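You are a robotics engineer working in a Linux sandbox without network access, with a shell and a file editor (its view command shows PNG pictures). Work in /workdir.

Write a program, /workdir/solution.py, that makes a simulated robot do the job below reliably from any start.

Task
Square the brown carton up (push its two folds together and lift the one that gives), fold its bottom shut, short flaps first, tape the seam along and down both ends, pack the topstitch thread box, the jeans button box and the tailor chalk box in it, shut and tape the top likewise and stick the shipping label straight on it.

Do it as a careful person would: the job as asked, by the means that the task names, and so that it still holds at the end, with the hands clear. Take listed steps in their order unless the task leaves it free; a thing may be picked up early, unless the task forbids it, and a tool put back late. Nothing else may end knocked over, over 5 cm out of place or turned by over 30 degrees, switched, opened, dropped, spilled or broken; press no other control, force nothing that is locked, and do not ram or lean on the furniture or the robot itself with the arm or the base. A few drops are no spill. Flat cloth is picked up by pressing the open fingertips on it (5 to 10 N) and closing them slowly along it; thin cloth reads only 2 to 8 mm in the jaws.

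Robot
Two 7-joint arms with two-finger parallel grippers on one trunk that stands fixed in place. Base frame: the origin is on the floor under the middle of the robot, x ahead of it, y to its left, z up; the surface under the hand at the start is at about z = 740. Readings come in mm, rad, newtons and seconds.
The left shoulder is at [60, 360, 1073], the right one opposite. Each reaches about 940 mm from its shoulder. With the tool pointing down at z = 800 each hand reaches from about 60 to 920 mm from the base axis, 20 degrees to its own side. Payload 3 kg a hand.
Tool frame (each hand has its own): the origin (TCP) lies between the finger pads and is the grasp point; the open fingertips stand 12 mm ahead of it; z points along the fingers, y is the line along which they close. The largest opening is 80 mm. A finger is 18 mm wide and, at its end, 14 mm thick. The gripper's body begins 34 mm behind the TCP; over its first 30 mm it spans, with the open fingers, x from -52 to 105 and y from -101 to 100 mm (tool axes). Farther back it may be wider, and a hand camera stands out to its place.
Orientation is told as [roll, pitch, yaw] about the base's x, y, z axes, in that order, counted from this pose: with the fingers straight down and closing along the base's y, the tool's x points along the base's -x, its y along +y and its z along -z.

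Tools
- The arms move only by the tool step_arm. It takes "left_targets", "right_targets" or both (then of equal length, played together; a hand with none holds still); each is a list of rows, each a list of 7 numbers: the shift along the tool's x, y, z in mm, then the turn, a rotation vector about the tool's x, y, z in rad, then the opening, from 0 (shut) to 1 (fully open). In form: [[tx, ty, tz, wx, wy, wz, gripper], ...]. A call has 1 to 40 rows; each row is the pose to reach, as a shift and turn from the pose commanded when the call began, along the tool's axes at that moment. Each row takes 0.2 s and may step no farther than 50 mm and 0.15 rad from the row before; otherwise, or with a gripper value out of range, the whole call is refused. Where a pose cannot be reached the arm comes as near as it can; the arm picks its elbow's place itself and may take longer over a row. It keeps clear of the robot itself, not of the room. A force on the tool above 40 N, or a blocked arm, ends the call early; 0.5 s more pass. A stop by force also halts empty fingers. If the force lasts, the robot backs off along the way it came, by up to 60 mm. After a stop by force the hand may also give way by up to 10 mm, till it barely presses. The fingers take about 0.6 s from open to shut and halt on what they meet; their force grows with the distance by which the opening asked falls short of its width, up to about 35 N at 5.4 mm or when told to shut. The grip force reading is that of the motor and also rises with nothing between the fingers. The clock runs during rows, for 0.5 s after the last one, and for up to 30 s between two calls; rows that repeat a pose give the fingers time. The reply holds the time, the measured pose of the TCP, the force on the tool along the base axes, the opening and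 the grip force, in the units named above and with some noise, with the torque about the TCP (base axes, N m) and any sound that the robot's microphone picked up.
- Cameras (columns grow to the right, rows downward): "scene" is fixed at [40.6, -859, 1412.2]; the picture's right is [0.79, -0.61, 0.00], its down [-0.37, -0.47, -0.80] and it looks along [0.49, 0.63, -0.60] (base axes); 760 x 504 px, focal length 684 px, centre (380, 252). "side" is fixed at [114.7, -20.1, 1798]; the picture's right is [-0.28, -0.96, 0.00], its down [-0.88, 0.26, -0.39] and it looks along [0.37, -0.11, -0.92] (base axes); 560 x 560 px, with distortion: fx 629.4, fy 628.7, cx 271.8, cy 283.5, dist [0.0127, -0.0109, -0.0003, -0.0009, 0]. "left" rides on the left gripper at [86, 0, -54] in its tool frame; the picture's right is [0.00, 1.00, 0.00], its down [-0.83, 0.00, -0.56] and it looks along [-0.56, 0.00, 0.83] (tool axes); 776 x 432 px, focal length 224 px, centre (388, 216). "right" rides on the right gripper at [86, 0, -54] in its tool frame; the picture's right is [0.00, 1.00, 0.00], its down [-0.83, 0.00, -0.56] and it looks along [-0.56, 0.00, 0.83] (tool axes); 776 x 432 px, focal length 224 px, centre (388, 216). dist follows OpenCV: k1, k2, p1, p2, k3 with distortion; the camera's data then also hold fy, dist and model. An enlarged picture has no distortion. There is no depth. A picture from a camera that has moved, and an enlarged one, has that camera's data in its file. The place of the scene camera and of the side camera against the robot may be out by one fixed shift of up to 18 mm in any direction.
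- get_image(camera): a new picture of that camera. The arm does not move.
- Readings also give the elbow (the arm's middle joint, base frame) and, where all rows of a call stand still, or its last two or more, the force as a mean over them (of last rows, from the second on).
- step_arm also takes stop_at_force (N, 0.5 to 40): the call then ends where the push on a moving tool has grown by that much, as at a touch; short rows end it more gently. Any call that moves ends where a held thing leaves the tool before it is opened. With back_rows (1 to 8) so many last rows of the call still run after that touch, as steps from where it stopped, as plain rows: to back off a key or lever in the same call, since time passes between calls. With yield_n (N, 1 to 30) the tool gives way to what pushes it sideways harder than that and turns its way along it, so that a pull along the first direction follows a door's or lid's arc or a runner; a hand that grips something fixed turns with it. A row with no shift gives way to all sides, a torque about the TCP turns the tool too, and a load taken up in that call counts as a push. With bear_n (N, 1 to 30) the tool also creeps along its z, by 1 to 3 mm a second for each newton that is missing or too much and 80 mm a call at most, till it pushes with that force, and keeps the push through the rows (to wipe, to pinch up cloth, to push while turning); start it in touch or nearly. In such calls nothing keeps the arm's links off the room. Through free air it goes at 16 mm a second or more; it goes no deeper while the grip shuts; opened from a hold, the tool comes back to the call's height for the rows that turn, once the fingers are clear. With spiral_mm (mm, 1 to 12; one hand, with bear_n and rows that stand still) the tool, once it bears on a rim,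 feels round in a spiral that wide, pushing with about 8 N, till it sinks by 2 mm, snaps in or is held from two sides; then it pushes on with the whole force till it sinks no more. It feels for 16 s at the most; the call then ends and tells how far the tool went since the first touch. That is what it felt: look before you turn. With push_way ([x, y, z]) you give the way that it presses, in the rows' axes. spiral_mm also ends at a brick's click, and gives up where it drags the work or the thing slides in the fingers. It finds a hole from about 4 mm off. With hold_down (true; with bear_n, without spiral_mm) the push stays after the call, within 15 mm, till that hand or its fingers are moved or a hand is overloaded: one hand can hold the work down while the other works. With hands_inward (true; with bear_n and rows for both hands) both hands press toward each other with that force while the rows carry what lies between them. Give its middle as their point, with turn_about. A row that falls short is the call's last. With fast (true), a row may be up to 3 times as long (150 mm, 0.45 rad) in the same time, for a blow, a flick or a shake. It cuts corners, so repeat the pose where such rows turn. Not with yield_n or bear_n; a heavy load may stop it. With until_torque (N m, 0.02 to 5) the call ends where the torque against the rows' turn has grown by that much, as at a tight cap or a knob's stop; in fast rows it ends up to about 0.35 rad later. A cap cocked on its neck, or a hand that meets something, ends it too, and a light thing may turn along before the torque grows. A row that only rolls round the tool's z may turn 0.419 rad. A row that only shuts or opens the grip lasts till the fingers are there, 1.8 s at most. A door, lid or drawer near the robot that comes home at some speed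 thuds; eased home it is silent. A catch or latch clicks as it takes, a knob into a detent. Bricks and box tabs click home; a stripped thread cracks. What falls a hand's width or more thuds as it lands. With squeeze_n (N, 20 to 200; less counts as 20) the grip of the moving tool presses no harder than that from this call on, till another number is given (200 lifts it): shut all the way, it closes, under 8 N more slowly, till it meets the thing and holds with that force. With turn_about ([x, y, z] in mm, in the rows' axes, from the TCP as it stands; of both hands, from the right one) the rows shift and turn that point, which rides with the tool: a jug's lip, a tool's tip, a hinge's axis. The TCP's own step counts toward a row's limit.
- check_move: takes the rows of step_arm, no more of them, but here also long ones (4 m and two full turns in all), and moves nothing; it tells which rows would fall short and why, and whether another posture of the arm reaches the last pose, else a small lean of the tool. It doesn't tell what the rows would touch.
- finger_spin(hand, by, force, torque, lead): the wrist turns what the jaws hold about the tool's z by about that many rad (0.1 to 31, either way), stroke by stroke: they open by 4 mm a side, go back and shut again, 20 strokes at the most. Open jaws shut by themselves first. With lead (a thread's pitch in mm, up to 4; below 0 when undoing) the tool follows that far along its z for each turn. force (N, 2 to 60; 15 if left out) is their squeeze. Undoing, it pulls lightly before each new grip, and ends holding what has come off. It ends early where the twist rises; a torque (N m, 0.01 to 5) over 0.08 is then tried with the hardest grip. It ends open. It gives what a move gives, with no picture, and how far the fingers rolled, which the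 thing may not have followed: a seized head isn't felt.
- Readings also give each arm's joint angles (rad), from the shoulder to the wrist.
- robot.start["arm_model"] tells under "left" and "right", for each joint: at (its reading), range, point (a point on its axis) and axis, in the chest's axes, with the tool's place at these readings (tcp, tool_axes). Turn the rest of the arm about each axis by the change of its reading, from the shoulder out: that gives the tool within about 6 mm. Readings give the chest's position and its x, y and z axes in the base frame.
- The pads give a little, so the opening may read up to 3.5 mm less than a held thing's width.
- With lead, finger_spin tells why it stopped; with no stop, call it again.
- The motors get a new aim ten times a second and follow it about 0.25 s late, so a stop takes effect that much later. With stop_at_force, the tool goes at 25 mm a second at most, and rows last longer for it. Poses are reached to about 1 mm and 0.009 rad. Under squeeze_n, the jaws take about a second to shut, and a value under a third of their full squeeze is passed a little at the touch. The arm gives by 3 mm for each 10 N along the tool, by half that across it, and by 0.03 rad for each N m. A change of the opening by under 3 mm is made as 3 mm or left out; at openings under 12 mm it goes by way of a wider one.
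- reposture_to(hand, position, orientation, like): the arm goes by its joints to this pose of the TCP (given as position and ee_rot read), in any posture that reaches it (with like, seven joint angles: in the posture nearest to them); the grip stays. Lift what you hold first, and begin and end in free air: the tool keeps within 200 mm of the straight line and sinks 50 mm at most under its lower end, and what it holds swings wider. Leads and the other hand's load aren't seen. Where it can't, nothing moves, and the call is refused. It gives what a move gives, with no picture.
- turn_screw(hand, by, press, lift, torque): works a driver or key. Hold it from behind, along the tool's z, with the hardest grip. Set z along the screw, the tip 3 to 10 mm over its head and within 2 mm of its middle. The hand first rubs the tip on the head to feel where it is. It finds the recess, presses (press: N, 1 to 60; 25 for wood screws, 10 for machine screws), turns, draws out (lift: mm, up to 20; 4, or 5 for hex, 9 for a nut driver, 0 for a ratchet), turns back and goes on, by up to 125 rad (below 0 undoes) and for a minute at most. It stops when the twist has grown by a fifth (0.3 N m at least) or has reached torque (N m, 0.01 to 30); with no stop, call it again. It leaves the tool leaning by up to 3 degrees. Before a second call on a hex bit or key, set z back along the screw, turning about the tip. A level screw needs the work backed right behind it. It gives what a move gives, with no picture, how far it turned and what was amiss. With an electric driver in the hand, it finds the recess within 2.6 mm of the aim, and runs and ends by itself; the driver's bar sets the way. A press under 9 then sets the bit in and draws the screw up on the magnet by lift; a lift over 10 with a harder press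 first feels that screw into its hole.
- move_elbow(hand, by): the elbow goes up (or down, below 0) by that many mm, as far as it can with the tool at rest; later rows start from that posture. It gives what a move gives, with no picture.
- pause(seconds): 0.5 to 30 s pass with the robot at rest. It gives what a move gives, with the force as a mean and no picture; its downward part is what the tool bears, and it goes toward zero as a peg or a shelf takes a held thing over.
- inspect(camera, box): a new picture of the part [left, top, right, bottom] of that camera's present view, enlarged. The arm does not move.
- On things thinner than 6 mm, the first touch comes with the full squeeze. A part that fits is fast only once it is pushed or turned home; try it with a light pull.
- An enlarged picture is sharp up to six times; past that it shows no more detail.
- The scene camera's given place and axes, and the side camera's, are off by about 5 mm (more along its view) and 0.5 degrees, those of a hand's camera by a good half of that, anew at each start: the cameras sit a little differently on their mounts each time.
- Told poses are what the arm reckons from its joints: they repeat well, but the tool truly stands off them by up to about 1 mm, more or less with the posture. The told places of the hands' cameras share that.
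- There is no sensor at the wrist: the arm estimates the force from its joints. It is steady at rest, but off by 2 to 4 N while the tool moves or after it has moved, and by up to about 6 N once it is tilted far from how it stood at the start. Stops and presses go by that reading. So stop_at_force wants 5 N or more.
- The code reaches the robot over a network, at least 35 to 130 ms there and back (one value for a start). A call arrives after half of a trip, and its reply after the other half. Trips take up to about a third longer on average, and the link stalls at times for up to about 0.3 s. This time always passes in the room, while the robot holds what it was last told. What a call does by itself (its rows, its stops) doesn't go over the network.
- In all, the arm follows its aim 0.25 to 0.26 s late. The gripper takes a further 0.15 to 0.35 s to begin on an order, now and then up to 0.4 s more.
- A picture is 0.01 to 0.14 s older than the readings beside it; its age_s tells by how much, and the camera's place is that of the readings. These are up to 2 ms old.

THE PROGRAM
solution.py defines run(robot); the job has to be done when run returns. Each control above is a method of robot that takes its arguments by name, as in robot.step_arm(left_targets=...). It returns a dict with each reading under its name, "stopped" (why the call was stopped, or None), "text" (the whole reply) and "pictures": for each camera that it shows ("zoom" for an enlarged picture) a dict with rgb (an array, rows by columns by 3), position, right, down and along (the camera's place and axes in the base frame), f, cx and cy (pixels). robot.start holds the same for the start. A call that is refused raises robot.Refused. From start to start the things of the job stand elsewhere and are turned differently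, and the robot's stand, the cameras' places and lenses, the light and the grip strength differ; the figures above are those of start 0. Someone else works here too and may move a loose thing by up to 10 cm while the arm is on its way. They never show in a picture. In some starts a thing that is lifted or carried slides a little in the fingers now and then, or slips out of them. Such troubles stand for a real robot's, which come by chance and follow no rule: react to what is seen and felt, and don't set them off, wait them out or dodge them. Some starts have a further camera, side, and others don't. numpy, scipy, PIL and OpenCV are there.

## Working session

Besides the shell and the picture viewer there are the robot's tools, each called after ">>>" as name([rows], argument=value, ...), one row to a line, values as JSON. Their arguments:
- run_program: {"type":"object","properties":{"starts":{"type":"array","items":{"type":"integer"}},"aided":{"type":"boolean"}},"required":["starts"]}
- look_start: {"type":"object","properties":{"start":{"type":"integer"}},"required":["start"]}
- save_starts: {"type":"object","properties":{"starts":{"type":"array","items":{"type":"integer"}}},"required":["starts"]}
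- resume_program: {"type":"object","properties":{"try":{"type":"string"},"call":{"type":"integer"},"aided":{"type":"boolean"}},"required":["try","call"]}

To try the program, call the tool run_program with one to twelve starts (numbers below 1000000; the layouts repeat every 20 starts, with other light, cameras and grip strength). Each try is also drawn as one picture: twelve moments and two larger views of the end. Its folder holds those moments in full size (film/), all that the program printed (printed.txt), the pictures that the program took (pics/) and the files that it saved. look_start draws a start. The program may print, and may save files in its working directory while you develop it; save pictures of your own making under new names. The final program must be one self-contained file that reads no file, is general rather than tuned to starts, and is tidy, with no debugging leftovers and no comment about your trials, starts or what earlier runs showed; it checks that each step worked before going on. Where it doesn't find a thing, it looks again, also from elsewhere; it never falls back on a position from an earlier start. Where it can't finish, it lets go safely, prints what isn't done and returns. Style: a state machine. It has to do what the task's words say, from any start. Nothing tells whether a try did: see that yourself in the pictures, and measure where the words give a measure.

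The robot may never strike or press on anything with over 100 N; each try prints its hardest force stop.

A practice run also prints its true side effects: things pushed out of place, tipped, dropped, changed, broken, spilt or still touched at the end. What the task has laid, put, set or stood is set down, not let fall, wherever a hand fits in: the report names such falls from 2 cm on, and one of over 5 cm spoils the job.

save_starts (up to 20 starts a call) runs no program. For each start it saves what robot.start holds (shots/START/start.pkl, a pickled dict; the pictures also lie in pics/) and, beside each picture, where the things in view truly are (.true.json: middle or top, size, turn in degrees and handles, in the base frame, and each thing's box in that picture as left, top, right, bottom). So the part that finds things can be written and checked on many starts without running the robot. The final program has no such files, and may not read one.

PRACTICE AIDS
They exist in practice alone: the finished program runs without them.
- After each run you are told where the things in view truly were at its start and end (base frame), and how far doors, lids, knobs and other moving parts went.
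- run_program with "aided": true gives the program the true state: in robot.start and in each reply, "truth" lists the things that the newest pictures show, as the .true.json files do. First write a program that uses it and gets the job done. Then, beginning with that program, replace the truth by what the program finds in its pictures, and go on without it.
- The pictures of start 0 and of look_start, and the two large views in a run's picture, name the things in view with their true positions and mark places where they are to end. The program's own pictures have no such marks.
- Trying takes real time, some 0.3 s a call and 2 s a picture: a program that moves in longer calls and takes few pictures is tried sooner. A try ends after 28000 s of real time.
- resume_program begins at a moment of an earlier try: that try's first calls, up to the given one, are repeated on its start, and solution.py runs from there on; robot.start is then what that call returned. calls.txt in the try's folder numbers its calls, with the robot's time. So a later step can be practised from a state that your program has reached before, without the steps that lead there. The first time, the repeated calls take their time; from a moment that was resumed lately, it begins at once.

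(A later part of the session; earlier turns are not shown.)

```bash
cd /workdir; cat src/e_job.py
```

```text
# ---------------------------------------------------------------- the job

Load = namedtuple("Load", "name place width")       # a thing in a hand, where it came from, and the grip's width
FINDERS = {"gun": find_gun, "label": find_label, "flat": find_flat,
           **{name: lambda view, xs, ys, name=name: find_good(view, name, xs, ys) for name in GOODS}}
# Where the cameras look from: the hand, the point on the table from its near right corner, and the azimuth.
STATIONS = (("left", (250, 920), 0), ("right", (250, 330), 0), ("left", (260, 830), -110), ("right", (230, 600), 100),
            ("left", (330, 700), -30), ("right", (330, 450), 45))
VIEWPOINTS = ((60, 55), (85, 52), (48, 46))     # azimuth and elevation for looking with both cameras
SEALING = {BOTTOM_UP: "shut and tape the bottom", UPRIGHT: "shut and tape the top"}
STEPS = ("square the carton up", SEALING[BOTTOM_UP], *(f"pack the {name}" for name in GOODS), SEALING[UPRIGHT],
         "stick the label on straight")


def corners(xs, ys, hs=(0, 80)):
    return grid(xs, ys, np.add(hs, TABLE_Z))


class Job:
    """A state machine. Each state looks, does one step and names the next state; most come back to check their work."""

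    def __init__(self, robot):
        self.arms = Arms(robot)
        self.cameras = Cameras(self.arms)
        self.table = self.gun_home = self.gun_park = self.squaring_place = self.work_place = None
        self.done = dict.fromkeys(STEPS, False)
        self.things = {}                # the last known places of what lies on the table
        self.held = {}                  # for a hand: its load
        self.astray = set()             # what has slipped out and not been set down since
        self.stance, self.flap_angles = BOTTOM_UP, np.zeros((2, 2))
        self.strips = 0                 # of tape, on the end that is up
        self.packed, self.floor = [], 4.0       # what is in the carton, and how high that reaches
        self.cramped = False            # whether an arm has fallen short since the carton was last moved
        self.carton_place = self.last_look = self.views = None

    def run(self):
        state, visits = "survey", {}
        while state != "done":
            key = (state, self.stance, len(self.packed))
            visits[key] = visits.get(key, 0) + 1
            if visits[key] > 20:
                print(f"{state}: given up")
                state = "return_gun" if self.gun_home and state != "return_gun" else "done"
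                continue
            try:
                state = getattr(self, state)()
            except (Setback, ValueError) as reason:     # the latter where a plan has no option left
                print(f"{state}: {reason}")
                self.cramped |= isinstance(reason, OutOfReach)
                self.let_go()
        self.let_go()
        undone = [step for step, done in self.done.items() if not done]
        print(f"Not done: {'; '.join(undone)}." if undone else "The job is done.")

    def let_go(self):
        """Puts down what the hands hold and takes them clear."""
        for step in (self.take_stock, self.back_off, self.put_down, lambda: self.arms.rise(*HANDS)):
            try:
                step()
            except Setback as reason:
                print(f"letting go: {reason}")

    def take_stock(self):
        """Forgets what has slipped out. A carton in the hand is set down, and any other load is lifted clear."""
        self.arms.sync(*HANDS)
        self.arms.pause()
        for hand, load in list(self.held.items()):
            p = self.arms.aim[hand].p
            if self.arms.width(hand) < load.width / 2:
                del self.held[hand]
                if load.name in self.things:
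                    self.things[load.name] = Place(*p[:2], load.place.yaw)
                    self.astray.add(load.name)
            elif load.name == "carton":
                del self.held[hand]
                self.arms.by(hand, Z * (TABLE_Z + 150 - p[2]), speed=25, stop_at_force=6)
            elif load.name == "gun":
                self.arms.by(hand, 100 * Z)
            else:
                self.arms.rise(hand)

    def back_off(self):
        for hand in HANDS:
            p, R, opening = self.arms.aim[hand]
            if p[2] < HIGH - 30 and hand not in self.held:
                self.arms.grip(hand, max(opening, min(80, self.arms.width(hand) + 14)))
                self.arms.go(hand, Pose(p - 50 * R[:, 2] + 15 * Z), speed=60)

    def put_down(self):
        for load in list(self.held.values()):
            if load.name == "gun":
                self.put_gun(load.place)
            elif load.name in GOODS:
                self.carry_good(load.name, load.place, 0)
                self.set_good(load.name, load.place, self.floor)

    def take(self, hand, name, place, low, high, squeeze=200):
        """Shuts the fingers on a thing that is between `low` and `high` wide."""
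        width = self.arms.grip(hand, 0, squeeze_n=squeeze)
        if not low < width < high:
            raise Setback(f"the fingers missed the {name}")
        self.held[hand] = Load(name, place, width)

    def release(self, hand, opening):
        self.arms.grip(hand, opening)
        del self.held[hand]

    def free_place(self, name, body, room, reach):
        """A place within this reach to which the body of a thing can be slid, and for which `room` tells enough."""
        place, blocks = self.things[name], self.blocks(name)

        def merit(goal):
            route = np.vstack([place.toward(goal, part).world(body) for part in span(0.25, 1, 0.125)])
            x, y, _ = self.table.local(goal.world(body.mean(0)))
            gaps = (clearance(route, blocks) + 5, room(goal), x - 60, y - 60, TABLE_WIDTH - 60 - y, 12)
            return min(gaps) - 0.02 * goal.distance(place)

        shifts = np.linspace(-reach, reach, 19)
        return max((Place(place.x + x, place.y + y, place.yaw) for x, y in grid(shifts, shifts)), key=merit)

    def slide(self, hand, name, spots, goal, force):
        """Presses on a thing at the one of its spots that has room, and slides it."""
        place, blocks = self.things[name], self.blocks(name)
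        tools = [down(turn) @ rot(Y, lean) for lean in (0, -15, 15) for turn in range(0, 360, 30)
                 if abs(unwound(hand, place.moved(turn=turn))[1]) < TWIST - 20]
        options = [[at(there, Pose(spot - 12 * R[:, 2], R, 24)) for there in (place, goal)]
                   for spot in spots for R in tools]
        press, end = max(options, key=lambda poses: min(room_for(hand, poses, blocks), 15))
        self.note("slide", name, np.array(place), np.array(goal), room_for(hand, (press, end), blocks), place.local(press.p))
        self.make_room(np.vstack([arm_points(hand, pose) for pose in (press, end)]))
        self.feel_down(hand, shifted(press, 5 * Z), 40)
        self.arms.go(hand, *[Pose()] * 9, bear_n=force)
        self.arms.by(hand, end.p - press.p, speed=40, bear_n=force)
        self.arms.by(hand, 100 * Z)
        self.things[name] = goal

    def feel_down(self, hand, pose, leeway):
        """Goes over a pose and slowly down to it, as things may have been knocked about. It may end `leeway` short."""
        self.arms.travel(hand, pose._replace(p=vec(*pose.p[:2], HIGH - 40)))
        if self.arms.go(hand, pose, stop_at_force=9) and self.arms.aim[hand].p[2] > pose.p[2] + leeway:
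            raise Setback("the fingers came down on something")

    # ------------------------------------------------------------ looking

    def blocks(self, *left_out):
        blocks = [block for name, place in self.things.items() if name not in left_out
                  for block in blocks_of(name, place)]
        if self.carton_place and "carton" not in left_out:
            blocks.append(carton_block(self.carton_place, self.flap_angles, self.stance))
        return blocks

    def view_from(self, hand, point, azimuth):
        """Goes to a station. Gives its view and the part of the table that this covers."""
        target = self.table.moved(*point)
        self.arms.travel(hand, look_pose(target.world((0, 0, 0)), azimuth, 72, 460))
        xs, ys = around(target, 330)
        xs = (self.table.x - 60, xs[1])
        ys = (max(ys[0], self.table.y - 30), min(ys[1], self.table.y + TABLE_WIDTH + 30))
        return self.cameras.view(hand, corners(xs, ys, [0])), xs, ys

    def stand_aside(self, hand):
        self.arms.travel(hand, look_pose(vec(480, 420 * SIDE[hand] - 130, TABLE_Z), 0, 72, 460))

    def search(self, name):
        """Looks for a thing all over the table."""
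        for hand in HANDS:
            self.stand_aside(hand)
        for hand, point, azimuth in STATIONS:
            found = FINDERS[name](*self.view_from(hand, point, azimuth))
            self.stand_aside(hand)
            if found:
                self.things[name] = found.place
                return found.place
        raise Setback(f"the {name} is nowhere to be seen")

    def close_look(self, name, hand, hover):
        """Brings a hand to the pose that `hover` gives for a thing's place, till it is seen there. Gives its fit."""
        for _ in range(4):
            place = self.things[name]
            pose = hover(place)
            if name in self.astray or clearance(hand_points(pose), self.blocks()) < 25:
                pose = pose._replace(p=vec(*pose.p[:2], HIGH - 40))
            self.arms.travel(hand, pose)
            xs, ys = around(place, 260)
            found = FINDERS[name](self.cameras.view(hand, corners(xs, ys)), xs, ys)
            period = 180 if name in GOODS else 360
            self.things[name] = found.place.facing(place.yaw, period) if found else self.search(name)
            if found and self.things[name].near(place, 15, 8):
                return found._replace(place=self.things[name])
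        raise Setback(f"the {name} does not stay where it was seen")

    def both_views(self, middle, radius, height, viewpoint):
        """Views of a thing from its near left and its near right. The hand in the other's way goes first."""
        target, (azimuth, elevation) = middle.world((0, 0, height / 2)), viewpoint
        for hand in sorted(HANDS, key=lambda hand: SIDE[hand] * (self.arms.aim[hand].p[1] - middle.y)):
            self.arms.travel(hand, look_pose(target, -azimuth * SIDE[hand], elevation, 500 - height / 4))
        self.views = [self.cameras.view(hand, corners(*around(middle, radius), (0, height))) for hand in HANDS]
        return self.views

    def remembered(self, look):
        """The result of a look, which is taken anew only if an arm has moved since."""
        if self.last_look is None or self.last_look[:2] != (look, self.arms.moves):
            result = look()
            self.last_look = (look, self.arms.moves, result)
        return self.last_look[2]

    def see_lying(self):
        for _ in range(2):
            for viewpoint, radius in zip(VIEWPOINTS, (230, 320, 320)):
                views = self.both_views(self.things["flat"].moved(50), radius, 130, viewpoint)
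                if lying := find_lying(views, self.things["flat"]):
                    self.things["flat"] = lying.place
                    return lying
            self.search("flat")
        raise Setback("the lying carton cannot be made out")

    def carton_about(self, guess, radius, viewpoint):
        """The carton, if it stands near the guess. In a wide view it may be turned any way."""
        try:
            views = self.both_views(guess, radius, self.stance.top + FLAP, viewpoint)
        except Refusal:
            return None
        guesses = [guess.moved(turn=turn) for turn in ((0, 60, -60) if radius > 250 else [0])]
        sealed = self.strips and best_of(find_sealed(views, each, self.stance) for each in guesses)
        return sealed or best_of(find_carton(views, each, self.stance) for each in guesses)

    def see_carton(self):
        """Looks where the carton was, then around there. If it seems to stand elsewhere, it gets a second look."""
        looks = [((0, 0, 0), 170, VIEWPOINTS[0]), ((0, 0, 0), 280, VIEWPOINTS[1])]
        looks += [(shift, 280, VIEWPOINTS[0]) for shift in ((0, 170, 0), (0, -150, 0), (150, 0, 0))]
        for shift, radius, viewpoint in looks + [((0, 0, 0), 260, VIEWPOINTS[2])]:
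            carton = self.carton_about(Place(*np.add(self.carton_place, shift)), radius, viewpoint)
            if carton and not carton.place.facing(self.carton_place.yaw).near(self.carton_place, 60, 25):
                carton = self.carton_about(carton.place, 190, VIEWPOINTS[0])
            if carton:
                self.carton_place, self.flap_angles = carton.place, np.array([carton.short, carton.long])
                return carton
        raise Setback("the standing carton cannot be made out")

    def see_leaflet(self):
        """Looks for the leaflet with the right camera, from where that is."""
        xs, ys = self.table.x + vec(280, 640), self.table.y + vec(50, TABLE_WIDTH - 50)
        if leaflet := find_leaflet(self.cameras.view("right"), xs, ys):
            self.things["leaflet"] = leaflet

    def tape_is_whole(self, place):
        """Whether the tape covers the seam and runs down both ends. The cameras have just looked at the carton."""
        seam = max(tape_share(view, place, seam_points(self.stance)) for view in self.views)
        self.stand_aside("left")
        tails = []
        for end in (-1, 1):
            points = tail_points(self.stance, end)
            middle = place.world(points.mean(0))
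            self.arms.travel("right", look_pose(middle, place.yaw + 90 + 40 * end, 55, 380 - self.stance.top / 2))
            tails.append(tape_share(self.cameras.view("right", middle + grid(*[(-70, 70)] * 3)), place, points))
        self.note("tape", seam * 100, np.array(tails) * 100)
        return seam > 0.92 and min(tails) > 0.8

    # ------------------------------------------------------------ states: getting ready

    def survey(self):
        self.stand_aside("left")
        for x, y, elevation in ((430, -650, 74), (480, -600, 70), (400, -700, 72)):
            if self.table is None:
                self.arms.travel("right", look_pose(vec(x, y, TABLE_Z), 0, elevation, 480))
                self.table = find_table(self.cameras.view("right"))
        if self.table is None:
            raise Setback("the edges of the table are not to be seen")
        sightings = []
        for count, (hand, point, azimuth) in enumerate(STATIONS):
            if count >= 4 and {each.name for each in sightings if each.fit.score > 0.6} == set(FINDERS):
                break
            if count >= 2:
                self.stand_aside(HANDS[hand == "left"])
            view, xs, ys = self.view_from(hand, point, azimuth)
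            fits = {name: find(view, xs, ys) for name, find in FINDERS.items()}
            sightings += [Sighting(hand, name, found) for name, found in fits.items() if found]
            if "leaflet" not in self.things and hand == "right":
< truncated lines 281-702 >
...)["right"], shift) for stop in stops)), place)

        def roll_on_wall(stops, shifts):
            """Presses the roller on a wall till tape is heard to come off the roll, rolls on and gives the shift."""
            for shift in np.outer(shifts, X):
                arms.heard = ""
                arms.move(gun(stops[0], shift=shift), speed=12, spin=10)
                arms.pause()
                self.note("wall", shift[0], "rip" in arms.heard, self.roller(place), arms.force("right") - weight, arms.force("left"))
                if "rip" in arms.heard:
                    break
            arms.move(gun(*stops[1:], shift=shift), speed=20)
            return shift

        def left(*poses):
            return placed(only("left", *poses), place)

        over_park = only("right", at(self.gun_park, shifted(GUN_GRIP, 45 * Z)))
        arms.move(over_park + gun(TAPE_APPROACH[0]), speed=125, spin=23)
        arms.reposture("right", arms.aim["right"], TAPE_POSTURE)
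        arms.move(left(flap_press(stance, -8)), speed=15)
        arms.move(gun(*TAPE_APPROACH[1:]), speed=100)
        arms.pause()
        weight = arms.force("right")
        self.strips += 1
        roll_on_wall(TAPE_FAR_END, (0, -3, -6, -9, -12))
        arms.move(gun(*TAPE_FAR_CORNER), speed=20)
        ease = np.clip((arms.force("right")[2] - weight[2] - 9) / 5, -2.5, 2.5) * Z
        self.note("top", self.roller(place), arms.force("right") - weight, ease[2], arms.width("right"))
        arms.by("left", 40 * Z, speed=50)
        arms.move(left(shifted(flap_press(stance, 55), 170 * Y), edge_hold(stance, 70, 110)))
        arms.move(gun(*TAPE_TOP[:-1], shift=ease), speed=30, spin=11)
        self.note("near", self.roller(place), arms.force("right") - weight)
        arms.move(left(edge_hold(stance, 60, 30), edge_hold(stance, 8)), speed=80)
        arms.move(left(edge_hold(stance, -11)), speed=15)
        arms.move(gun(TAPE_TOP[-1], shift=ease) + gun(*TAPE_NEAR_CORNER), speed=20, spin=14)
        nudged = roll_on_wall(TAPE_NEAR_END, (0, 3, 6, 9))
        self.note("down", self.roller(place), arms.force("right") - weight, arms.force("left"), arms.width("right"))
        arms.move(gun(*TAPE_CUT, shift=nudged), speed=20, spin=9)
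        letting_go = left(edge_hold(stance, 30), edge_hold(stance, 110, 120))
        arms.move([{**a, **b} for a, b in zip(letting_go, gun(*TAPE_RETREAT))], speed=90, spin=23)
        arms.move(over_park, speed=125, spin=23)

    # ------------------------------------------------------------ states: turning over and packing

    def turn_over(self):
        carton = self.remembered(self.see_carton)
        if self.cramped or not wrist_is_free(carton.place, BOTTOM_UP, slack=3):
            self.bring(carton, self.work_place.moved(turn=-3))
            return "turn_over"
        place = carton.place
        first = placed([clamp_way(QUARTERS[0].start + 130 * Z, 0, 0, 140)], place)[0]
        for hand in HANDS:
            self.arms.travel(hand, first[hand], CLAMP_POSTURES[hand])
        for quarter in QUARTERS:
            def before(half):
                return placed([clamp_way(quarter.start, quarter.yaws[0], quarter.roll, half)], place)

            def after(half):
                return placed([clamp_way(quarter.end - Z, quarter.yaws[1], quarter.roll + 90, half)], place)

            self.arms.move(before(97), speed=110)
            self.arms.move(before(CLAMP), speed=25)
            self.note("clamp", self.arms.force("left"), self.arms.force("right"))
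            self.arms.move(placed(quarter_turn(quarter), place), speed=70, spin=20)
            self.note("rolled", self.arms.force("left"), self.arms.force("right"))
            self.arms.move(after(CLAMP) + after(97), speed=28)
        last = QUARTERS[-1]
        self.arms.move(placed([clamp_way(last.end + 190 * Z, last.yaws[1], 180, 180)], place))
        self.carton_place = place.moved(*last.end[:2], last.yaws[1]).moved(-50)
        self.stance, self.strips = UPRIGHT, 0
        self.choose_work_place()
        return "flare"

    def flare(self):
        """The long flaps are bent outward to make room for the hand that packs."""
        carton = self.remembered(self.see_carton)
        if max(carton.long) < -28:
            return "pack"
        start = max(carton.long) + 12
        self.arms.move(placed([long_flap_way(UPRIGHT, start, up, inner=True) for up in (130, 50)], carton.place))
        self.arms.move(placed([long_flap_way(UPRIGHT, start, inner=True)], carton.place), speed=75)
        ways = [long_flap_way(UPRIGHT, a, inner=True) for a in span(start, -75, 11)]
        self.arms.move(placed(ways, carton.place), speed=32)
        self.note("flare", self.arms.force("left"), self.arms.force("right"), self.flaps())
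        self.arms.pause(CREASE_TIME)
        ways = [long_flap_way(UPRIGHT, a, inner=True) for a in span(-75, -20, 14)]
        self.arms.move(placed(ways + [long_flap_way(UPRIGHT, -20, 80, inner=True)], carton.place), speed=70)
        return "flare"

    def pack(self):
        """The boxes go one on another in the middle, where the short flaps pass them."""
        waiting = [name for name in GOODS if name not in self.packed]
        if not waiting:
            return "short_flaps"
        carton = self.seen_at(self.work_place._replace(yaw=ACROSS), 40, 14)
        if not carton:
            return "pack"
        name, middle = waiting[0], carton.place.moved(turn=-90)
        self.stand_aside("right")
        found = fallen = name in self.astray and self.see_inside(name, middle, {4, self.floor})
        if not fallen:
            offset = self.fetch_good(name)
            if offset is None:
                return "pack"
            self.carry_good(name, middle, offset)
            found = self.see_inside(name, middle, [self.set_good(name, middle, self.floor, offset)])
        self.note("packed", name, found and carton.place.local(found.place.world((0, 0, found.extras))), found and wrap(found.place.yaw - carton.place.yaw, 180), found and found.score * 100)
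        if not found:
            self.astray.add(name)
            raise Setback(f"the {name} is not to be seen in the carton")
        self.packed.append(name)
        self.done[f"pack the {name}"] = True
        self.floor = max(self.floor, found.extras + GOODS[name].size[2])
        del self.things[name]
        if fallen:
            self.settle_good(name, found, middle)
        return "pack"

    def settle_good(self, name, found, middle):
        """Takes up a box that fell into the carton and sets it down in the middle, if the hand fits round it."""
        aside = middle.local(found.place.world((0, 0, 0)))[1]
        if abs(aside) < 19 and abs(wrap(found.place.yaw - middle.yaw, 180)) < 25:
            grip = shifted(good_grip(name), vec(0, np.clip(aside, -6, 6), found.extras))
            self.grip_good(name, middle, grip._replace(opening=80))
            self.set_good(name, middle, found.extras)

    def see_inside(self, name, middle, floors):
        """The fit of a box that lies in the carton at one of these heights, or None."""
        self.arms.travel("left", at(middle, shifted(good_grip(name), 215 * Z))._replace(opening=80))
        view = self.cameras.view("left")
        found = best_of(find_good(view, name, *around(middle, 140), floor) for floor in floors)
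        limits = (WIDTH / 2 - 10, LENGTH / 2 - 10)
        inside = found and (abs(middle.local(found.place.world((0, 0, 0)))[:2]) < limits).all()
        return found if inside else None

    def best_grip(self, name, place):
        """The yaw and offset of the grip on a box that has the most room, and that room."""
        blocks, options = self.blocks(name), []
        for turn, offset in product((0, 180), (0, -8, 8, -16, 16)):
            there, twist = unwound("left", place.moved(turn=turn))
            if abs(twist) < TWIST:
                gap = min(clearance(there.world(hand_points(good_grip(name, offset))), blocks),
                          reach_left("left", at(there, shifted(good_grip(name, offset), 202 * Z))) - 8)
                options.append((min(gap, 12) - 0.2 * abs(offset) - 0.01 * abs(there.yaw + 110), there, offset, gap))
        return max(options)[1:]

    def see_good(self, name):
        def hover(place):
            return at(self.best_grip(name, place)[0], shifted(good_grip(name), 150 * Z)._replace(opening=80))

        return self.close_look(name, "left", hover).place

    def fetch_good(self, name):
        """Grips a box on the table and gives the grip's offset; or slides a box free that has no room for that."""
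        place, offset, gap = self.best_grip(name, self.see_good(name))
        if gap < 4:
            self.slide_good(name)
            return None
        self.grip_good(name, place, good_grip(name, offset))
        return offset

    def grip_good(self, name, place, grip):
        self.arms.move(placed(only("left", shifted(grip, 130 * Z), shifted(grip, 25 * Z)), place), speed=125)
        if self.arms.move(placed(only("left", grip), place), stop_at_force=8):
            raise Setback("the fingers came down on something")
        self.take("left", name, place, GOODS[name].size[1] - 5, GOODS[name].size[1] + 3, squeeze=20)

    def carry_good(self, name, place, offset):
        """Lifts the box over the flaps and takes it to above this place."""
        self.arms.by("left", max(0, TABLE_Z + 202 + GOODS[name].size[2] - self.arms.aim["left"].p[2]) * Z, speed=125)
        over = at(place, shifted(good_grip(name, offset), 202 * Z))._replace(opening=None)
        halfway = Pose((self.arms.aim["left"].p + over.p) / 2,
                       down((self.held["left"].place.yaw + place.yaw) / 2) @ rot(Y, 15))
        self.arms.go("left", halfway, over, speed=150, spin=28)

    def set_good(self, name, place, floor, offset=0):
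        """Lowers the box till it stands, which is expected at the height `floor`. Gives the height at which it did."""
        grip = good_grip(name, offset)._replace(opening=None)
        self.arms.move(placed(only("left", shifted(grip, (floor + 22) * Z)), place), speed=75)
        self.arms.move(placed(only("left", shifted(grip, -8 * Z)), place), speed=18, stop_at_force=6)
        level = place.local(self.arms.pose("left").p)[2] - grip.p[2]
        self.note("set", place.local(self.arms.pose("left").p) - grip.p, floor, self.arms.width("left"))
        self.release("left", GOODS[name].size[1] + 16)
        clear = shifted(good_grip(name), 215 * Z)._replace(opening=80)
        self.arms.move(placed(only("left", shifted(grip, 190 * Z), clear), place), speed=125)
        self.arms.pause()
        return min(level, floor)

    def slide_good(self, name, avoided=()):
        """Slides a box to where it can be gripped, clear of the carton's side of the table and of some points."""
        (length, width, height), least_y = GOODS[name].size, min(self.things[name].y, -60)

        def room(goal):
            gap = clearance(avoided, blocks_of(name, goal)) - 8 if len(avoided) else 100
            return min(gap, self.best_grip(name, goal)[2], goal.y - least_y + 12)

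        body = footprint(-length / 2, length / 2, -width / 2, width / 2)
        self.slide("left", name, [height * Z], self.free_place(name, body, room, 180), 7)

    # ------------------------------------------------------------ states: the label

    def label(self):
        carton, stuck = self.remembered(self.see_label)
        if stuck:
            return "press_label"
        if not wrist_is_free(carton.place, UPRIGHT):
            self.bring(carton, self.work_place.moved(10))
            return "label"
        self.stand_aside("right")
        place = self.close_look("label", "left",
                                lambda place: look_pose(place.world((0, 0, FEEDER_HEIGHT)), place.yaw, 56, 240)).place
        R = label_hold(42)
        under = Pose(vec(12 - LABEL_SIZE[0] / 2, 0, FEEDER_HEIGHT) - 12 * R[:, 2], R, 26)
        self.arms.travel("left", at(place, shifted(under, vec(-50, 0, 120))), LABEL_POSTURE)
        self.arms.move(placed(only("left", shifted(under, -40 * X)), place), speed=100)
        self.arms.move(placed(only("left", under), place), speed=40)
        ways = only("left", shifted(under, 8 * Z), shifted(under, vec(4, 0, 14))._replace(opening=14),
                    shifted(under, vec(6, 0, 19))._replace(opening=0))
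        self.arms.move(placed(ways, place), speed=15, squeeze_n=200)
        self.arms.grip("left", 0)
        self.arms.by("left", place.axes @ vec(5, 0, 41), speed=20)
        self.arms.by("left", 110 * Z, speed=50)
        self.note("lifted", self.arms.width("left") * 10)
        found = find_label(self.cameras.view("left"), *around(place, 120))
        if found and found.score > 0.8 and found.place.near(place, 15, 10):
            raise Setback("the label stayed on its feeder")
        self.arms.move(placed(only("left", LABEL_LAYING[0]), carton.place), speed=100, spin=17)
        self.arms.move(placed(only("left", *LABEL_LAYING[1:]), carton.place), speed=25)
        self.arms.grip("left", 16)
        self.arms.move(placed(only("left", *LABEL_RETREAT), carton.place), speed=18)
        self.arms.by("left", carton.place.axes @ vec(20, 50, 80))
        return "label"

    def see_label(self):
        """The carton, and the place of the label on it or None."""
        carton = self.see_carton()
        found = best_of(find_stuck_label(view, carton.place) for view in self.views)
        self.note("label", found and (carton.place.local(found.place.world((0, 0, 0))).round(), round(found.place.yaw - carton.place.yaw, 1), round(found.score, 2)))
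        return carton, found and found.place

    def press_label(self):
        _, label = self.remembered(self.see_label)
        if not label:
            return "label"
        self.stand_aside("right")
        spots = [Pose(vec(x, 0, UPRIGHT.top + 12), down(0), 36) for x in (0, 40, -40)]
        self.arms.move(placed(only("left", shifted(spots[0], 80 * Z)), label))
        for spot in spots:
            self.arms.move(placed(only("left", shifted(spot, 8 * Z)), label), speed=100)
            self.arms.move(placed(only("left", shifted(spot, -8 * Z)), label), speed=15, stop_at_force=8)
            self.note("press", label.local(self.arms.pose("left").p)[2] - spot.p[2], self.arms.force("left"))
            self.arms.by("left", 12 * Z)
        carton, label = self.see_label()
        if not label:
            return "label"
        self.done["stick the label on straight"] = abs(label.yaw - carton.place.yaw) < 5
        return "return_gun"

    def return_gun(self):
        self.stand_aside("left")
        found = self.remembered(self.see_gun)
        if found.place.near(self.gun_home, 15, 8) and found.extras == RIGHT_WAY_UP:
            self.done["put the tape gun back"] = True
            return "done"
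        self.move_gun(self.gun_home)
        return "return_gun"

    def note(self, *words):
        pass


def run(robot):
    Job(robot).run()
```

```bash
cd /workdir; cat > /tmp/m.py <<'E'
from PIL import Image,ImageDraw,ImageOps
d='/workdir/runs/097_start119/pics/'
N=[246,247,250,252,255,256,503,504,507,510,514,515,518,533,534,538]
W,H=380,260
im=Image.new('RGB',(W*4,H*4))
for i,n in enumerate(N):
    p=Image.open(d+'%03d_zoom.png'%n).convert('RGB'); p.thumbnail((W,H)); im.paste(p,(i%4*W,i//4*H))
    ImageDraw.Draw(im).text((i%4*W+3,i//4*H+3),str(n),fill=(0,255,0))
im.save('/workdir/v/a.png')
E
python3 /tmp/m.py; sed -n 205,256p runs/097_start119/calls.txt | cut -c1-220; echo ...; sed -n 465,600p runs/097_start119/calls.txt | cut -c1-200
```

```text
205 462.6 s step_arm
206 464.5 s reposture_to
207 466.5 s reposture_to
208 466.6 s inspect
209 466.6 s inspect
210 469.3 s reposture_to
211 470.6 s reposture_to
212 470.7 s inspect
213 473.4 s reposture_to
214 473.5 s inspect
215 475.9 s reposture_to
216 478.6 s reposture_to
217 478.7 s inspect
218 478.7 s inspect
219 484.6 s reposture_to
220 487.0 s reposture_to
221 489.0 s step_arm
222 490.6 s step_arm
223 496.4 s step_arm
224 498.5 s step_arm
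225 499.9 s step_arm
226 501.5 s step_arm
227 507.0 s step_arm
228 509.2 s step_arm
229 511.0 s step_arm
230 513.0 s step_arm
231 516.0 s reposture_to
232 517.0 s step_arm
233 520.7 s reposture_to
234 520.8 s inspect
235 520.8 s inspect
236 526.3 s step_arm
237 527.7 s step_arm
238 531.7 s step_arm
239 536.2 s pause
240 539.8 s step_arm
241 541.2 s step_arm
242 543.0 s reposture_to
243 544.4 s step_arm
244 545.8 s reposture_to
245 545.9 s inspect
246 546.0 s inspect
247 552.9 s reposture_to
248 554.0 s step_arm
249 556.1 s reposture_to
250 558.9 s step_arm
251 560.4 s step_arm
252 561.4 s step_arm
253 562.5 s pause
254 563.3 s step_arm
255 569.9 s step_arm
256 571.3 s step_arm
...
465 1010.4 s reposture_to
466 1010.5 s inspect
467 1012.2 s step_arm
468 1015.0 s step_arm
469 1017.8 s reposture_to
470 1019.8 s step_arm
471 1021.3 s step_arm
472 1023.3 s step_arm
473 1024.4 s pause
474 1026.2 s step_arm
475 1027.4 s pause
476 1029.2 s step_arm
477 1031.1 s step_arm
478 1033.1 s reposture_to
479 1034.5 s step_arm
480 1037.8 s reposture_to
481 1037.8 s inspect
482 1037.9 s inspect
483 1041.1 s reposture_to
484 1043.6 s reposture_to
485 1043.7 s inspect
486 1045.4 s step_arm
487 1046.8 s step_arm
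488 1049.6 s reposture_to
489 1051.7 s step_arm
490 1053.3 s step_arm
491 1055.6 s step_arm
492 1056.5 s step_arm
493 1057.7 s pause
494 1060.6 s step_arm
495 1063.4 s step_arm
496 1063.5 s get_image
497 1068.6 s step_arm
498 1074.4 s step_arm
499 1077.1 s step_arm
500 1078.2 s pause
501 1081.2 s step_arm
502 1082.3 s step_arm
503 1083.7 s step_arm
504 1085.3 s step_arm
505 1087.7 s reposture_to
506 1089.8 s reposture_to
507 1089.9 s inspect
508 1090.0 s inspect
509 1095.0 s reposture_to
510 1098.1 s step_arm
511 1099.4 s step_arm
512 1101.1 s step_arm
513 1101.9 s step_arm
514 1103.0 s step_arm
515 1104.7 s step_arm
516 1105.5 s step_arm
517 1106.8 s step_arm
518 1108.5 s step_arm
519 1109.2 s step_arm
520 1111.0 s step_arm
521 1112.4 s step_arm
522 1115.0 s reposture_to
523 1117.1 s reposture_to
524 1117.2 s inspect
525 1117.3 s inspect
526 1120.5 s reposture_to
527 1123.0 s reposture_to
528 1123.0 s inspect
529 1125.2 s step_arm
530 1127.8 s step_arm
531 1129.1 s step_arm
532 1130.3 s pause
533 1131.5 s step_arm
534 1133.8 s step_arm
535 1134.9 s step_arm
536 1136.4 s step_arm
537 1137.8 s step_arm
538 1138.9 s pause
539 1141.3 s step_arm
540 1142.7 s step_arm
541 1144.0 s reposture_to
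542 1144.0 s inspect
543 1146.1 s pause
544 1147.1 s step_arm
545 1148.2 s pause
546 1150.0 s step_arm
547 1151.3 s step_arm
```

View /workdir/v/a.png

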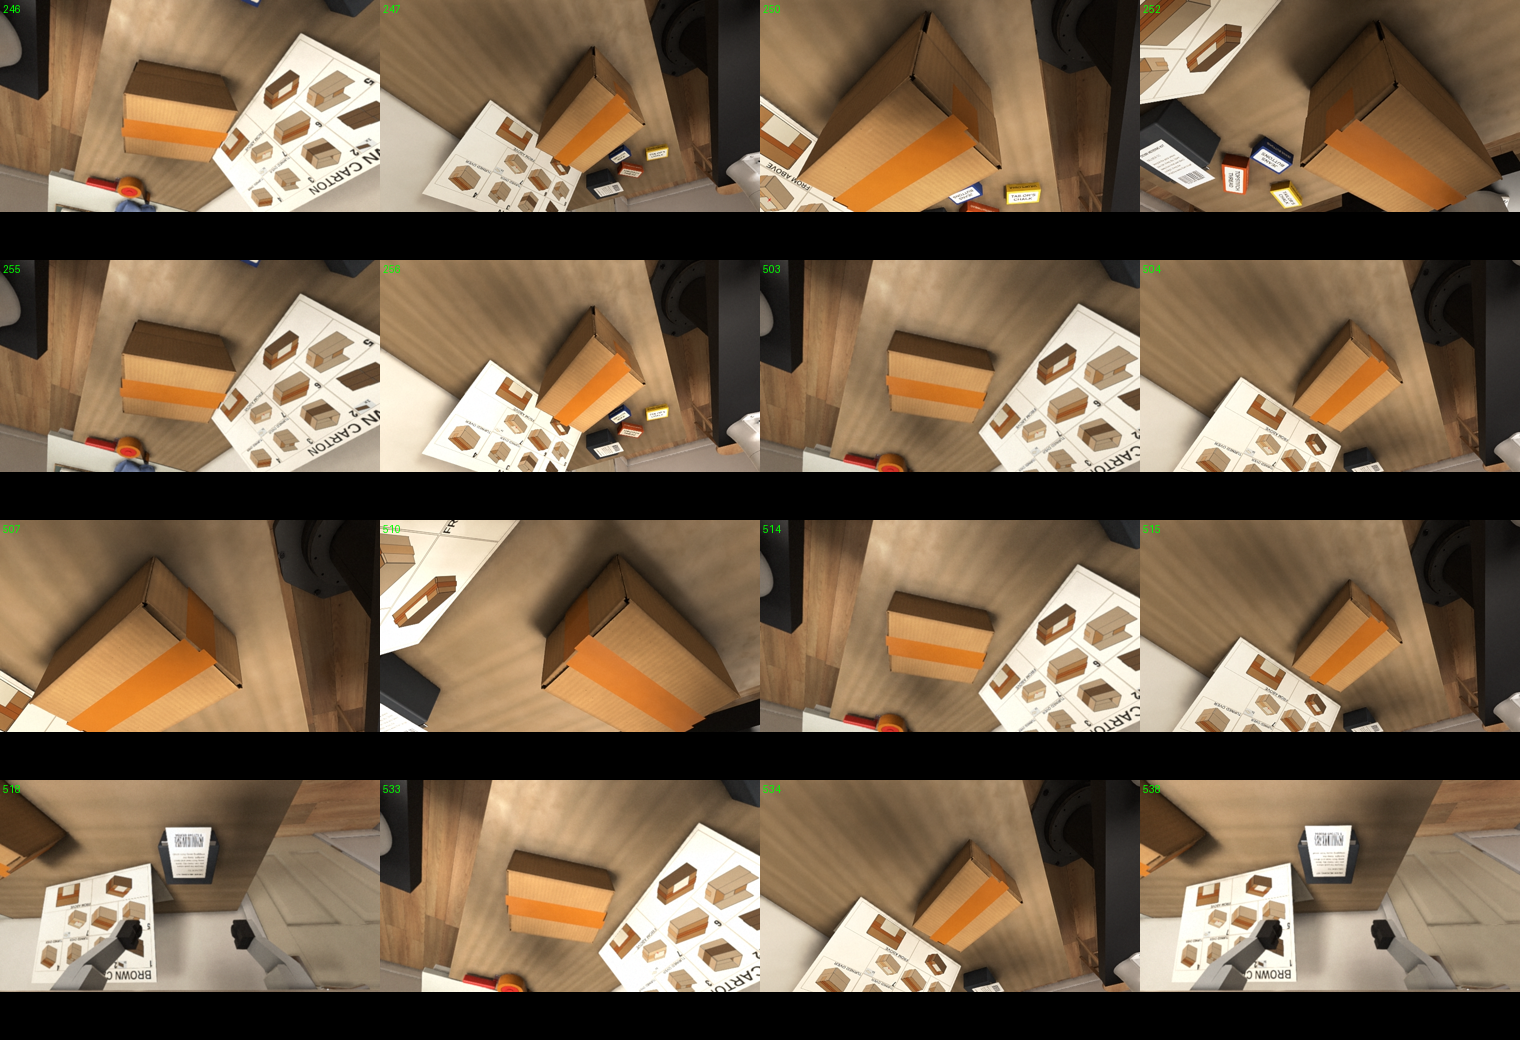

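```bash
cd /workdir; ls runs/097_start119; for s in 116 119 120; do echo == $s; cat runs/097_start$s/printed.txt; grep -v -E 's (step_arm|reposture_to|inspect|pause|get_image|check_move)$' runs/097_start$s/calls.txt | head; done; sed -n 281,470p src/e_job.py
```

```text
calls.txt
film
film.png
pics
printed.txt
solution.py
== 116
pack: what the hand held slipped out
pack: a pose was out of reach
pack: a pose was out of reach
letting go: a pose was out of reach
letting go: a pose was out of reach
pack: a pose was out of reach
The job is done.
== 119
tape: what the hand held slipped out
tape: what the hand held slipped out
label: the arm was stopped
The job is done.
== 120
place_flat: the arm was stopped
tape: the arm was stopped
tape: it holds the flaps, but does not seem to run all the way
The job is done.
                self.see_leaflet()
        if missing := set(FINDERS) - {each.name for each in sightings}:
            raise Setback(f"not found: {', '.join(missing)}")
        sightings = sum((agreeing([each for each in sightings if each.name == name]) for name in FINDERS), [])
        pads = {hand: find_pads(picture, pose.p, pose.R) for hand, (picture, pose) in self.cameras.first.items()}
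        self.cameras.mounts, places = calibrate(sightings, pads)
        self.things.update(places)
        return "park_gun"

    def park_gun(self):
        """The gun lies too near the carton for the right hand to work; it waits at the end of the table."""
        places = [Place(self.table.x + x, max(self.table.y + y, -790), 5)
                  for x, y in grid(span(180, 330, 15), (105, 125))]
        self.gun_park, _ = roomiest(places, GUN_ROOM, self.blocks("gun"),
                                    lambda place: 0.05 * place.distance(Place(500, -800, 0)))
        self.done["put the tape gun back"] = False
        self.move_gun(self.gun_park)
        return "place_flat"

    # ------------------------------------------------------------ handling the gun

    def see_gun(self):
        def hover(place):
            place, twist = unwound("right", place)
            return at(place.moved(turn=np.clip(twist, -TWIST, TWIST) - twist), Pose(vec(-48, 0, 170), down(0), 80))

        return self.close_look("gun", "right", hover)

    def free_place_for_gun(self, rest):
        return self.free_place("gun", gun_outline(rest), lambda goal: self.room_for_gun(goal, rest), 315)

    def grip_gun(self, place, grip, squeeze):
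        if "gun" in self.astray:
            self.feel_down("right", grip._replace(opening=44), 4)
        else:
            self.arms.go("right", shifted(grip, 50 * Z)._replace(opening=44), speed=150)
            if self.arms.go("right", grip, stop_at_force=10):
                raise Setback("the fingers came down on something")
        self.take("right", "gun", place, 18, 26, squeeze)

    def room_for_gun(self, place, rest):
        """The room for handling a fallen gun here. It has to be able to turn, if only past the tall leaflet."""
        (need, poses), blocks = gun_handling(place, rest), self.blocks("gun")
        if need == "toppling":
            fallen = toppled(place).world(gun_outline(RIGHT_WAY_UP))
            gap = min(clearance(fallen, blocks), self.table.local(fallen)[:, :2].min())
        else:
            near = blocks if need == "slewing" else self.blocks("gun", "carton", "label", "flat", *GOODS)
            gap = clearance(place.world(np.insert(circle(0, 0, 150), 2, 20, 1)), near)
        return min(room_for("right", poses[::2] + poses[-1:], blocks), gap)

    def take_gun(self):
        """Lifts the gun a little and tells from where. One that has fallen is first slid free and turned."""
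        for attempt in range(8):
            found = self.remembered(self.see_gun)
            place, rest = unwound("right", found.place)[0], found.extras
            need, poses = gun_handling(place, rest)
            self.note("gun", np.array(place), need, rest, self.room_for_gun(place, rest))
            if need == "toppling":
                self.topple_gun(place, poses)
            elif "gun" in self.astray and attempt < 5 and self.room_for_gun(place, rest) < 5:
                self.slide("right", "gun", gun_spots(rest), self.free_place_for_gun(rest), 10)
            elif need == "slewing":
                self.turn_gun_round(place, poses)
            elif need == "raising":
                self.turn_gun_up(place, poses)
            else:
                self.grip_gun(place, poses[0], 200)
                self.gun_home = self.gun_home or place
                self.arms.by("right", 45 * Z, speed=100)
                return place
        raise Setback("the gun does not come to lie right")

    def topple_gun(self, place, poses):
        """Takes the standing gun by its roll to where there is room, and tips it over onto its side plate."""
        goal = self.free_place_for_gun(STANDING)
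        rolling = [shifted(pose, vec(goal.x - place.x, goal.y - place.y, 2)) for pose in poses]
        self.note("slide", "standing", np.array(goal), self.room_for_gun(goal, STANDING))
        self.make_room(arm_points("right", poses[0]))
        self.feel_down("right", poses[0]._replace(opening=80), 4)
        self.take("right", "gun", place, 44, 62, 20)
        try:
            self.arms.go("right", shifted(poses[0], 2 * Z), *rolling, speed=50, spin=20)
        finally:
            del self.held["right"]
        self.arms.grip("right", 80)
        self.arms.by("right", -70 * rolling[-1].R[:, 2], speed=40)
        self.things["gun"] = toppled(goal)

    def turn_gun_round(self, place, poses):
        """Slews the gun on the table, with the hand the other way round."""
        self.grip_gun(place, poses[0], 200)
        try:
            self.arms.go("right", *(shifted(pose, 4 * Z) for pose in poses), poses[-1], speed=60, spin=20)
        finally:
            del self.held["right"]
        self.arms.grip("right", 44)
        self.things["gun"] = place.moved(turn=np.degrees(rotvec(poses[-1].R @ poses[0].R.T)[2]))

    def turn_gun_up(self, place, raising):
        """Raises the gun by the end of its handle till it hangs, and lays it down on its other side."""
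        goal = Place(max(self.table.x + 170, 470), max(self.table.y + 170, -620), -35)
        start, end = raising[-1], at(goal, gun_raised(RIGHT_WAY_UP, 76))
        carrying = [Pose(start.p + part * (end.p - start.p), rot(Z, yaw) @ rot(Y, 66 * part - 30) @ down(0))
                    for part, yaw in zip(np.linspace(0, 1, 5), np.linspace(place.yaw, goal.yaw + 180, 5))]
        self.grip_gun(place, raising[0], 20)
        under = np.vstack([Place(*pose.p[:2], 0).world(footprint(-80, 80, -80, 80)) for pose in carrying])
        lift = passing_height(under, self.blocks("gun"))
        try:
            self.arms.go("right", *raising, speed=100, spin=20)
            self.arms.go("right", *(shifted(pose, lift * Z) for pose in carrying), shifted(end, 35 * Z),
                         speed=100, spin=30)
            self.arms.by("right", -65 * Z, speed=25, stop_at_force=6)
            angle = np.degrees(np.arcsin(min(0.96, (self.arms.aim["right"].p[2] - TABLE_Z) / GUN_SWING)))
            lowering = [at(goal, gun_raised(RIGHT_WAY_UP, each)) for each in span(angle - 6, 7, 8)]
            self.arms.go("right", *lowering, speed=80, spin=20)
        finally:
            del self.held["right"]
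        self.arms.grip("right", 44)
        self.things["gun"] = goal

    def move_gun(self, goal):
        start = self.take_gun()
        route = [start.toward(goal, part) for part in np.linspace(0, 1, 9)]
        height = passing_height(np.vstack([place.world(GUN_ROOM) for place in route]), self.blocks("gun", "leaflet"))
        self.arms.go("right", *(at(place, shifted(GUN_GRIP, height * Z)) for place in route), speed=150, spin=23)
        self.put_gun(goal)

    def put_gun(self, place):
        height = self.arms.aim["right"].p[2] - TABLE_Z - GUN_GRIP.p[2]
        self.arms.go("right", *(at(place, shifted(GUN_GRIP, h * Z)) for h in (height, 15)), speed=150, spin=23)
        self.arms.go("right", at(place, shifted(GUN_GRIP, -5 * Z)), speed=25, stop_at_force=6)
        self.release("right", 44)
        self.things["gun"] = place
        if place.near(self.gun_park, 15, 8):
            self.astray.discard("gun")
        self.arms.rise("right")

    # ------------------------------------------------------------ states: setting the carton up

    def fit_for_squaring(self, place):
        on_table = place.world(grid((-110, 260), [-50], [0]))[:, 0].min() > self.table.x + 25
        in_reach = 400 < place.x < 630 and place.y < -95 and abs(place.yaw + 90) < 21
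        return on_table and in_reach and wrist_room(at(place, tube_pinch(90, 35))) > 230

    def place_flat(self):
        flat, room = self.remembered(self.see_lying).place, squaring_room()
        self.squaring_place = flat
        if self.fit_for_squaring(flat) and clearance(flat.world(room), self.blocks("flat")) > 9:
            return "square_up"
        places = list(filter(self.fit_for_squaring,
                             map(Place._make, grid(span(420, 610, 10), span(-300, -110, 10), span(-105, -75, 5)))))

        def cost(place):
            return 0.05 * place.distance(Place(485, -190, 0)) + 0.15 * abs(place.yaw + 90) + 0.01 * place.distance(flat)

        gaps = np.array([min(clearance(place.world(room), self.blocks("flat", *GOODS)), 14) for place in places])
        places = [place for place, gap in zip(places, gaps) if gap > gaps.max() - 2]
        goal, _ = roomiest(places, room, self.blocks("flat"), cost)
        for name in GOODS:
            if clearance(goal.world(room), blocks_of(name, self.things[name])) < 9:
                self.stand_aside("right")
                self.see_good(name)
                self.slide_good(name, goal.world(room))
                self.see_good(name)
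                return "place_flat"
        if flat.near(goal, 6, 2):
            return "square_up"
        self.drag_flat(flat, goal.facing(flat.yaw, 360))
        return "place_flat"

    def drag_flat(self, start, goal):
        """Presses on the flat carton with both hands and slides it, by way of a place where it has room to turn."""
        start, goal = start.moved(75), goal.moved(75)
        points = np.vstack([FLAT_FOOTPRINT, swept([flat_press(180)])]) - 75 * X

        def merit(via):
            route = [a.toward(b, part) for a, b in ((start, via), (via, goal)) for part in (0.25, 0.5, 0.75, 1)]
            gap = min(clearance(place.world(points), self.blocks("flat")) for place in route)
            return min(gap, 15) - 0.05 * (via.distance(start) + via.distance(goal)) - 0.01 * via.distance(middle)

        middle = start.toward(goal, 0.5)
        vias = [Place(middle.x + x, middle.y + y, middle.yaw)
                for x, y in grid(span(-100, 100, 20), span(-100, 100, 20))]
        route = [start, max((via for via in vias if via.x > self.table.x + 60), key=merit), goal]
        for places in ([route] if abs(goal.yaw - start.yaw) < 55 else [route[:2], route[1:]]):
            press = flat_press(90 - (places[0].yaw + places[-1].yaw) / 2)

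            def both(place, up):
                return placed([{hand: shifted(pose, up * Z) for hand, pose in press.items()}], place.moved(-75))
```

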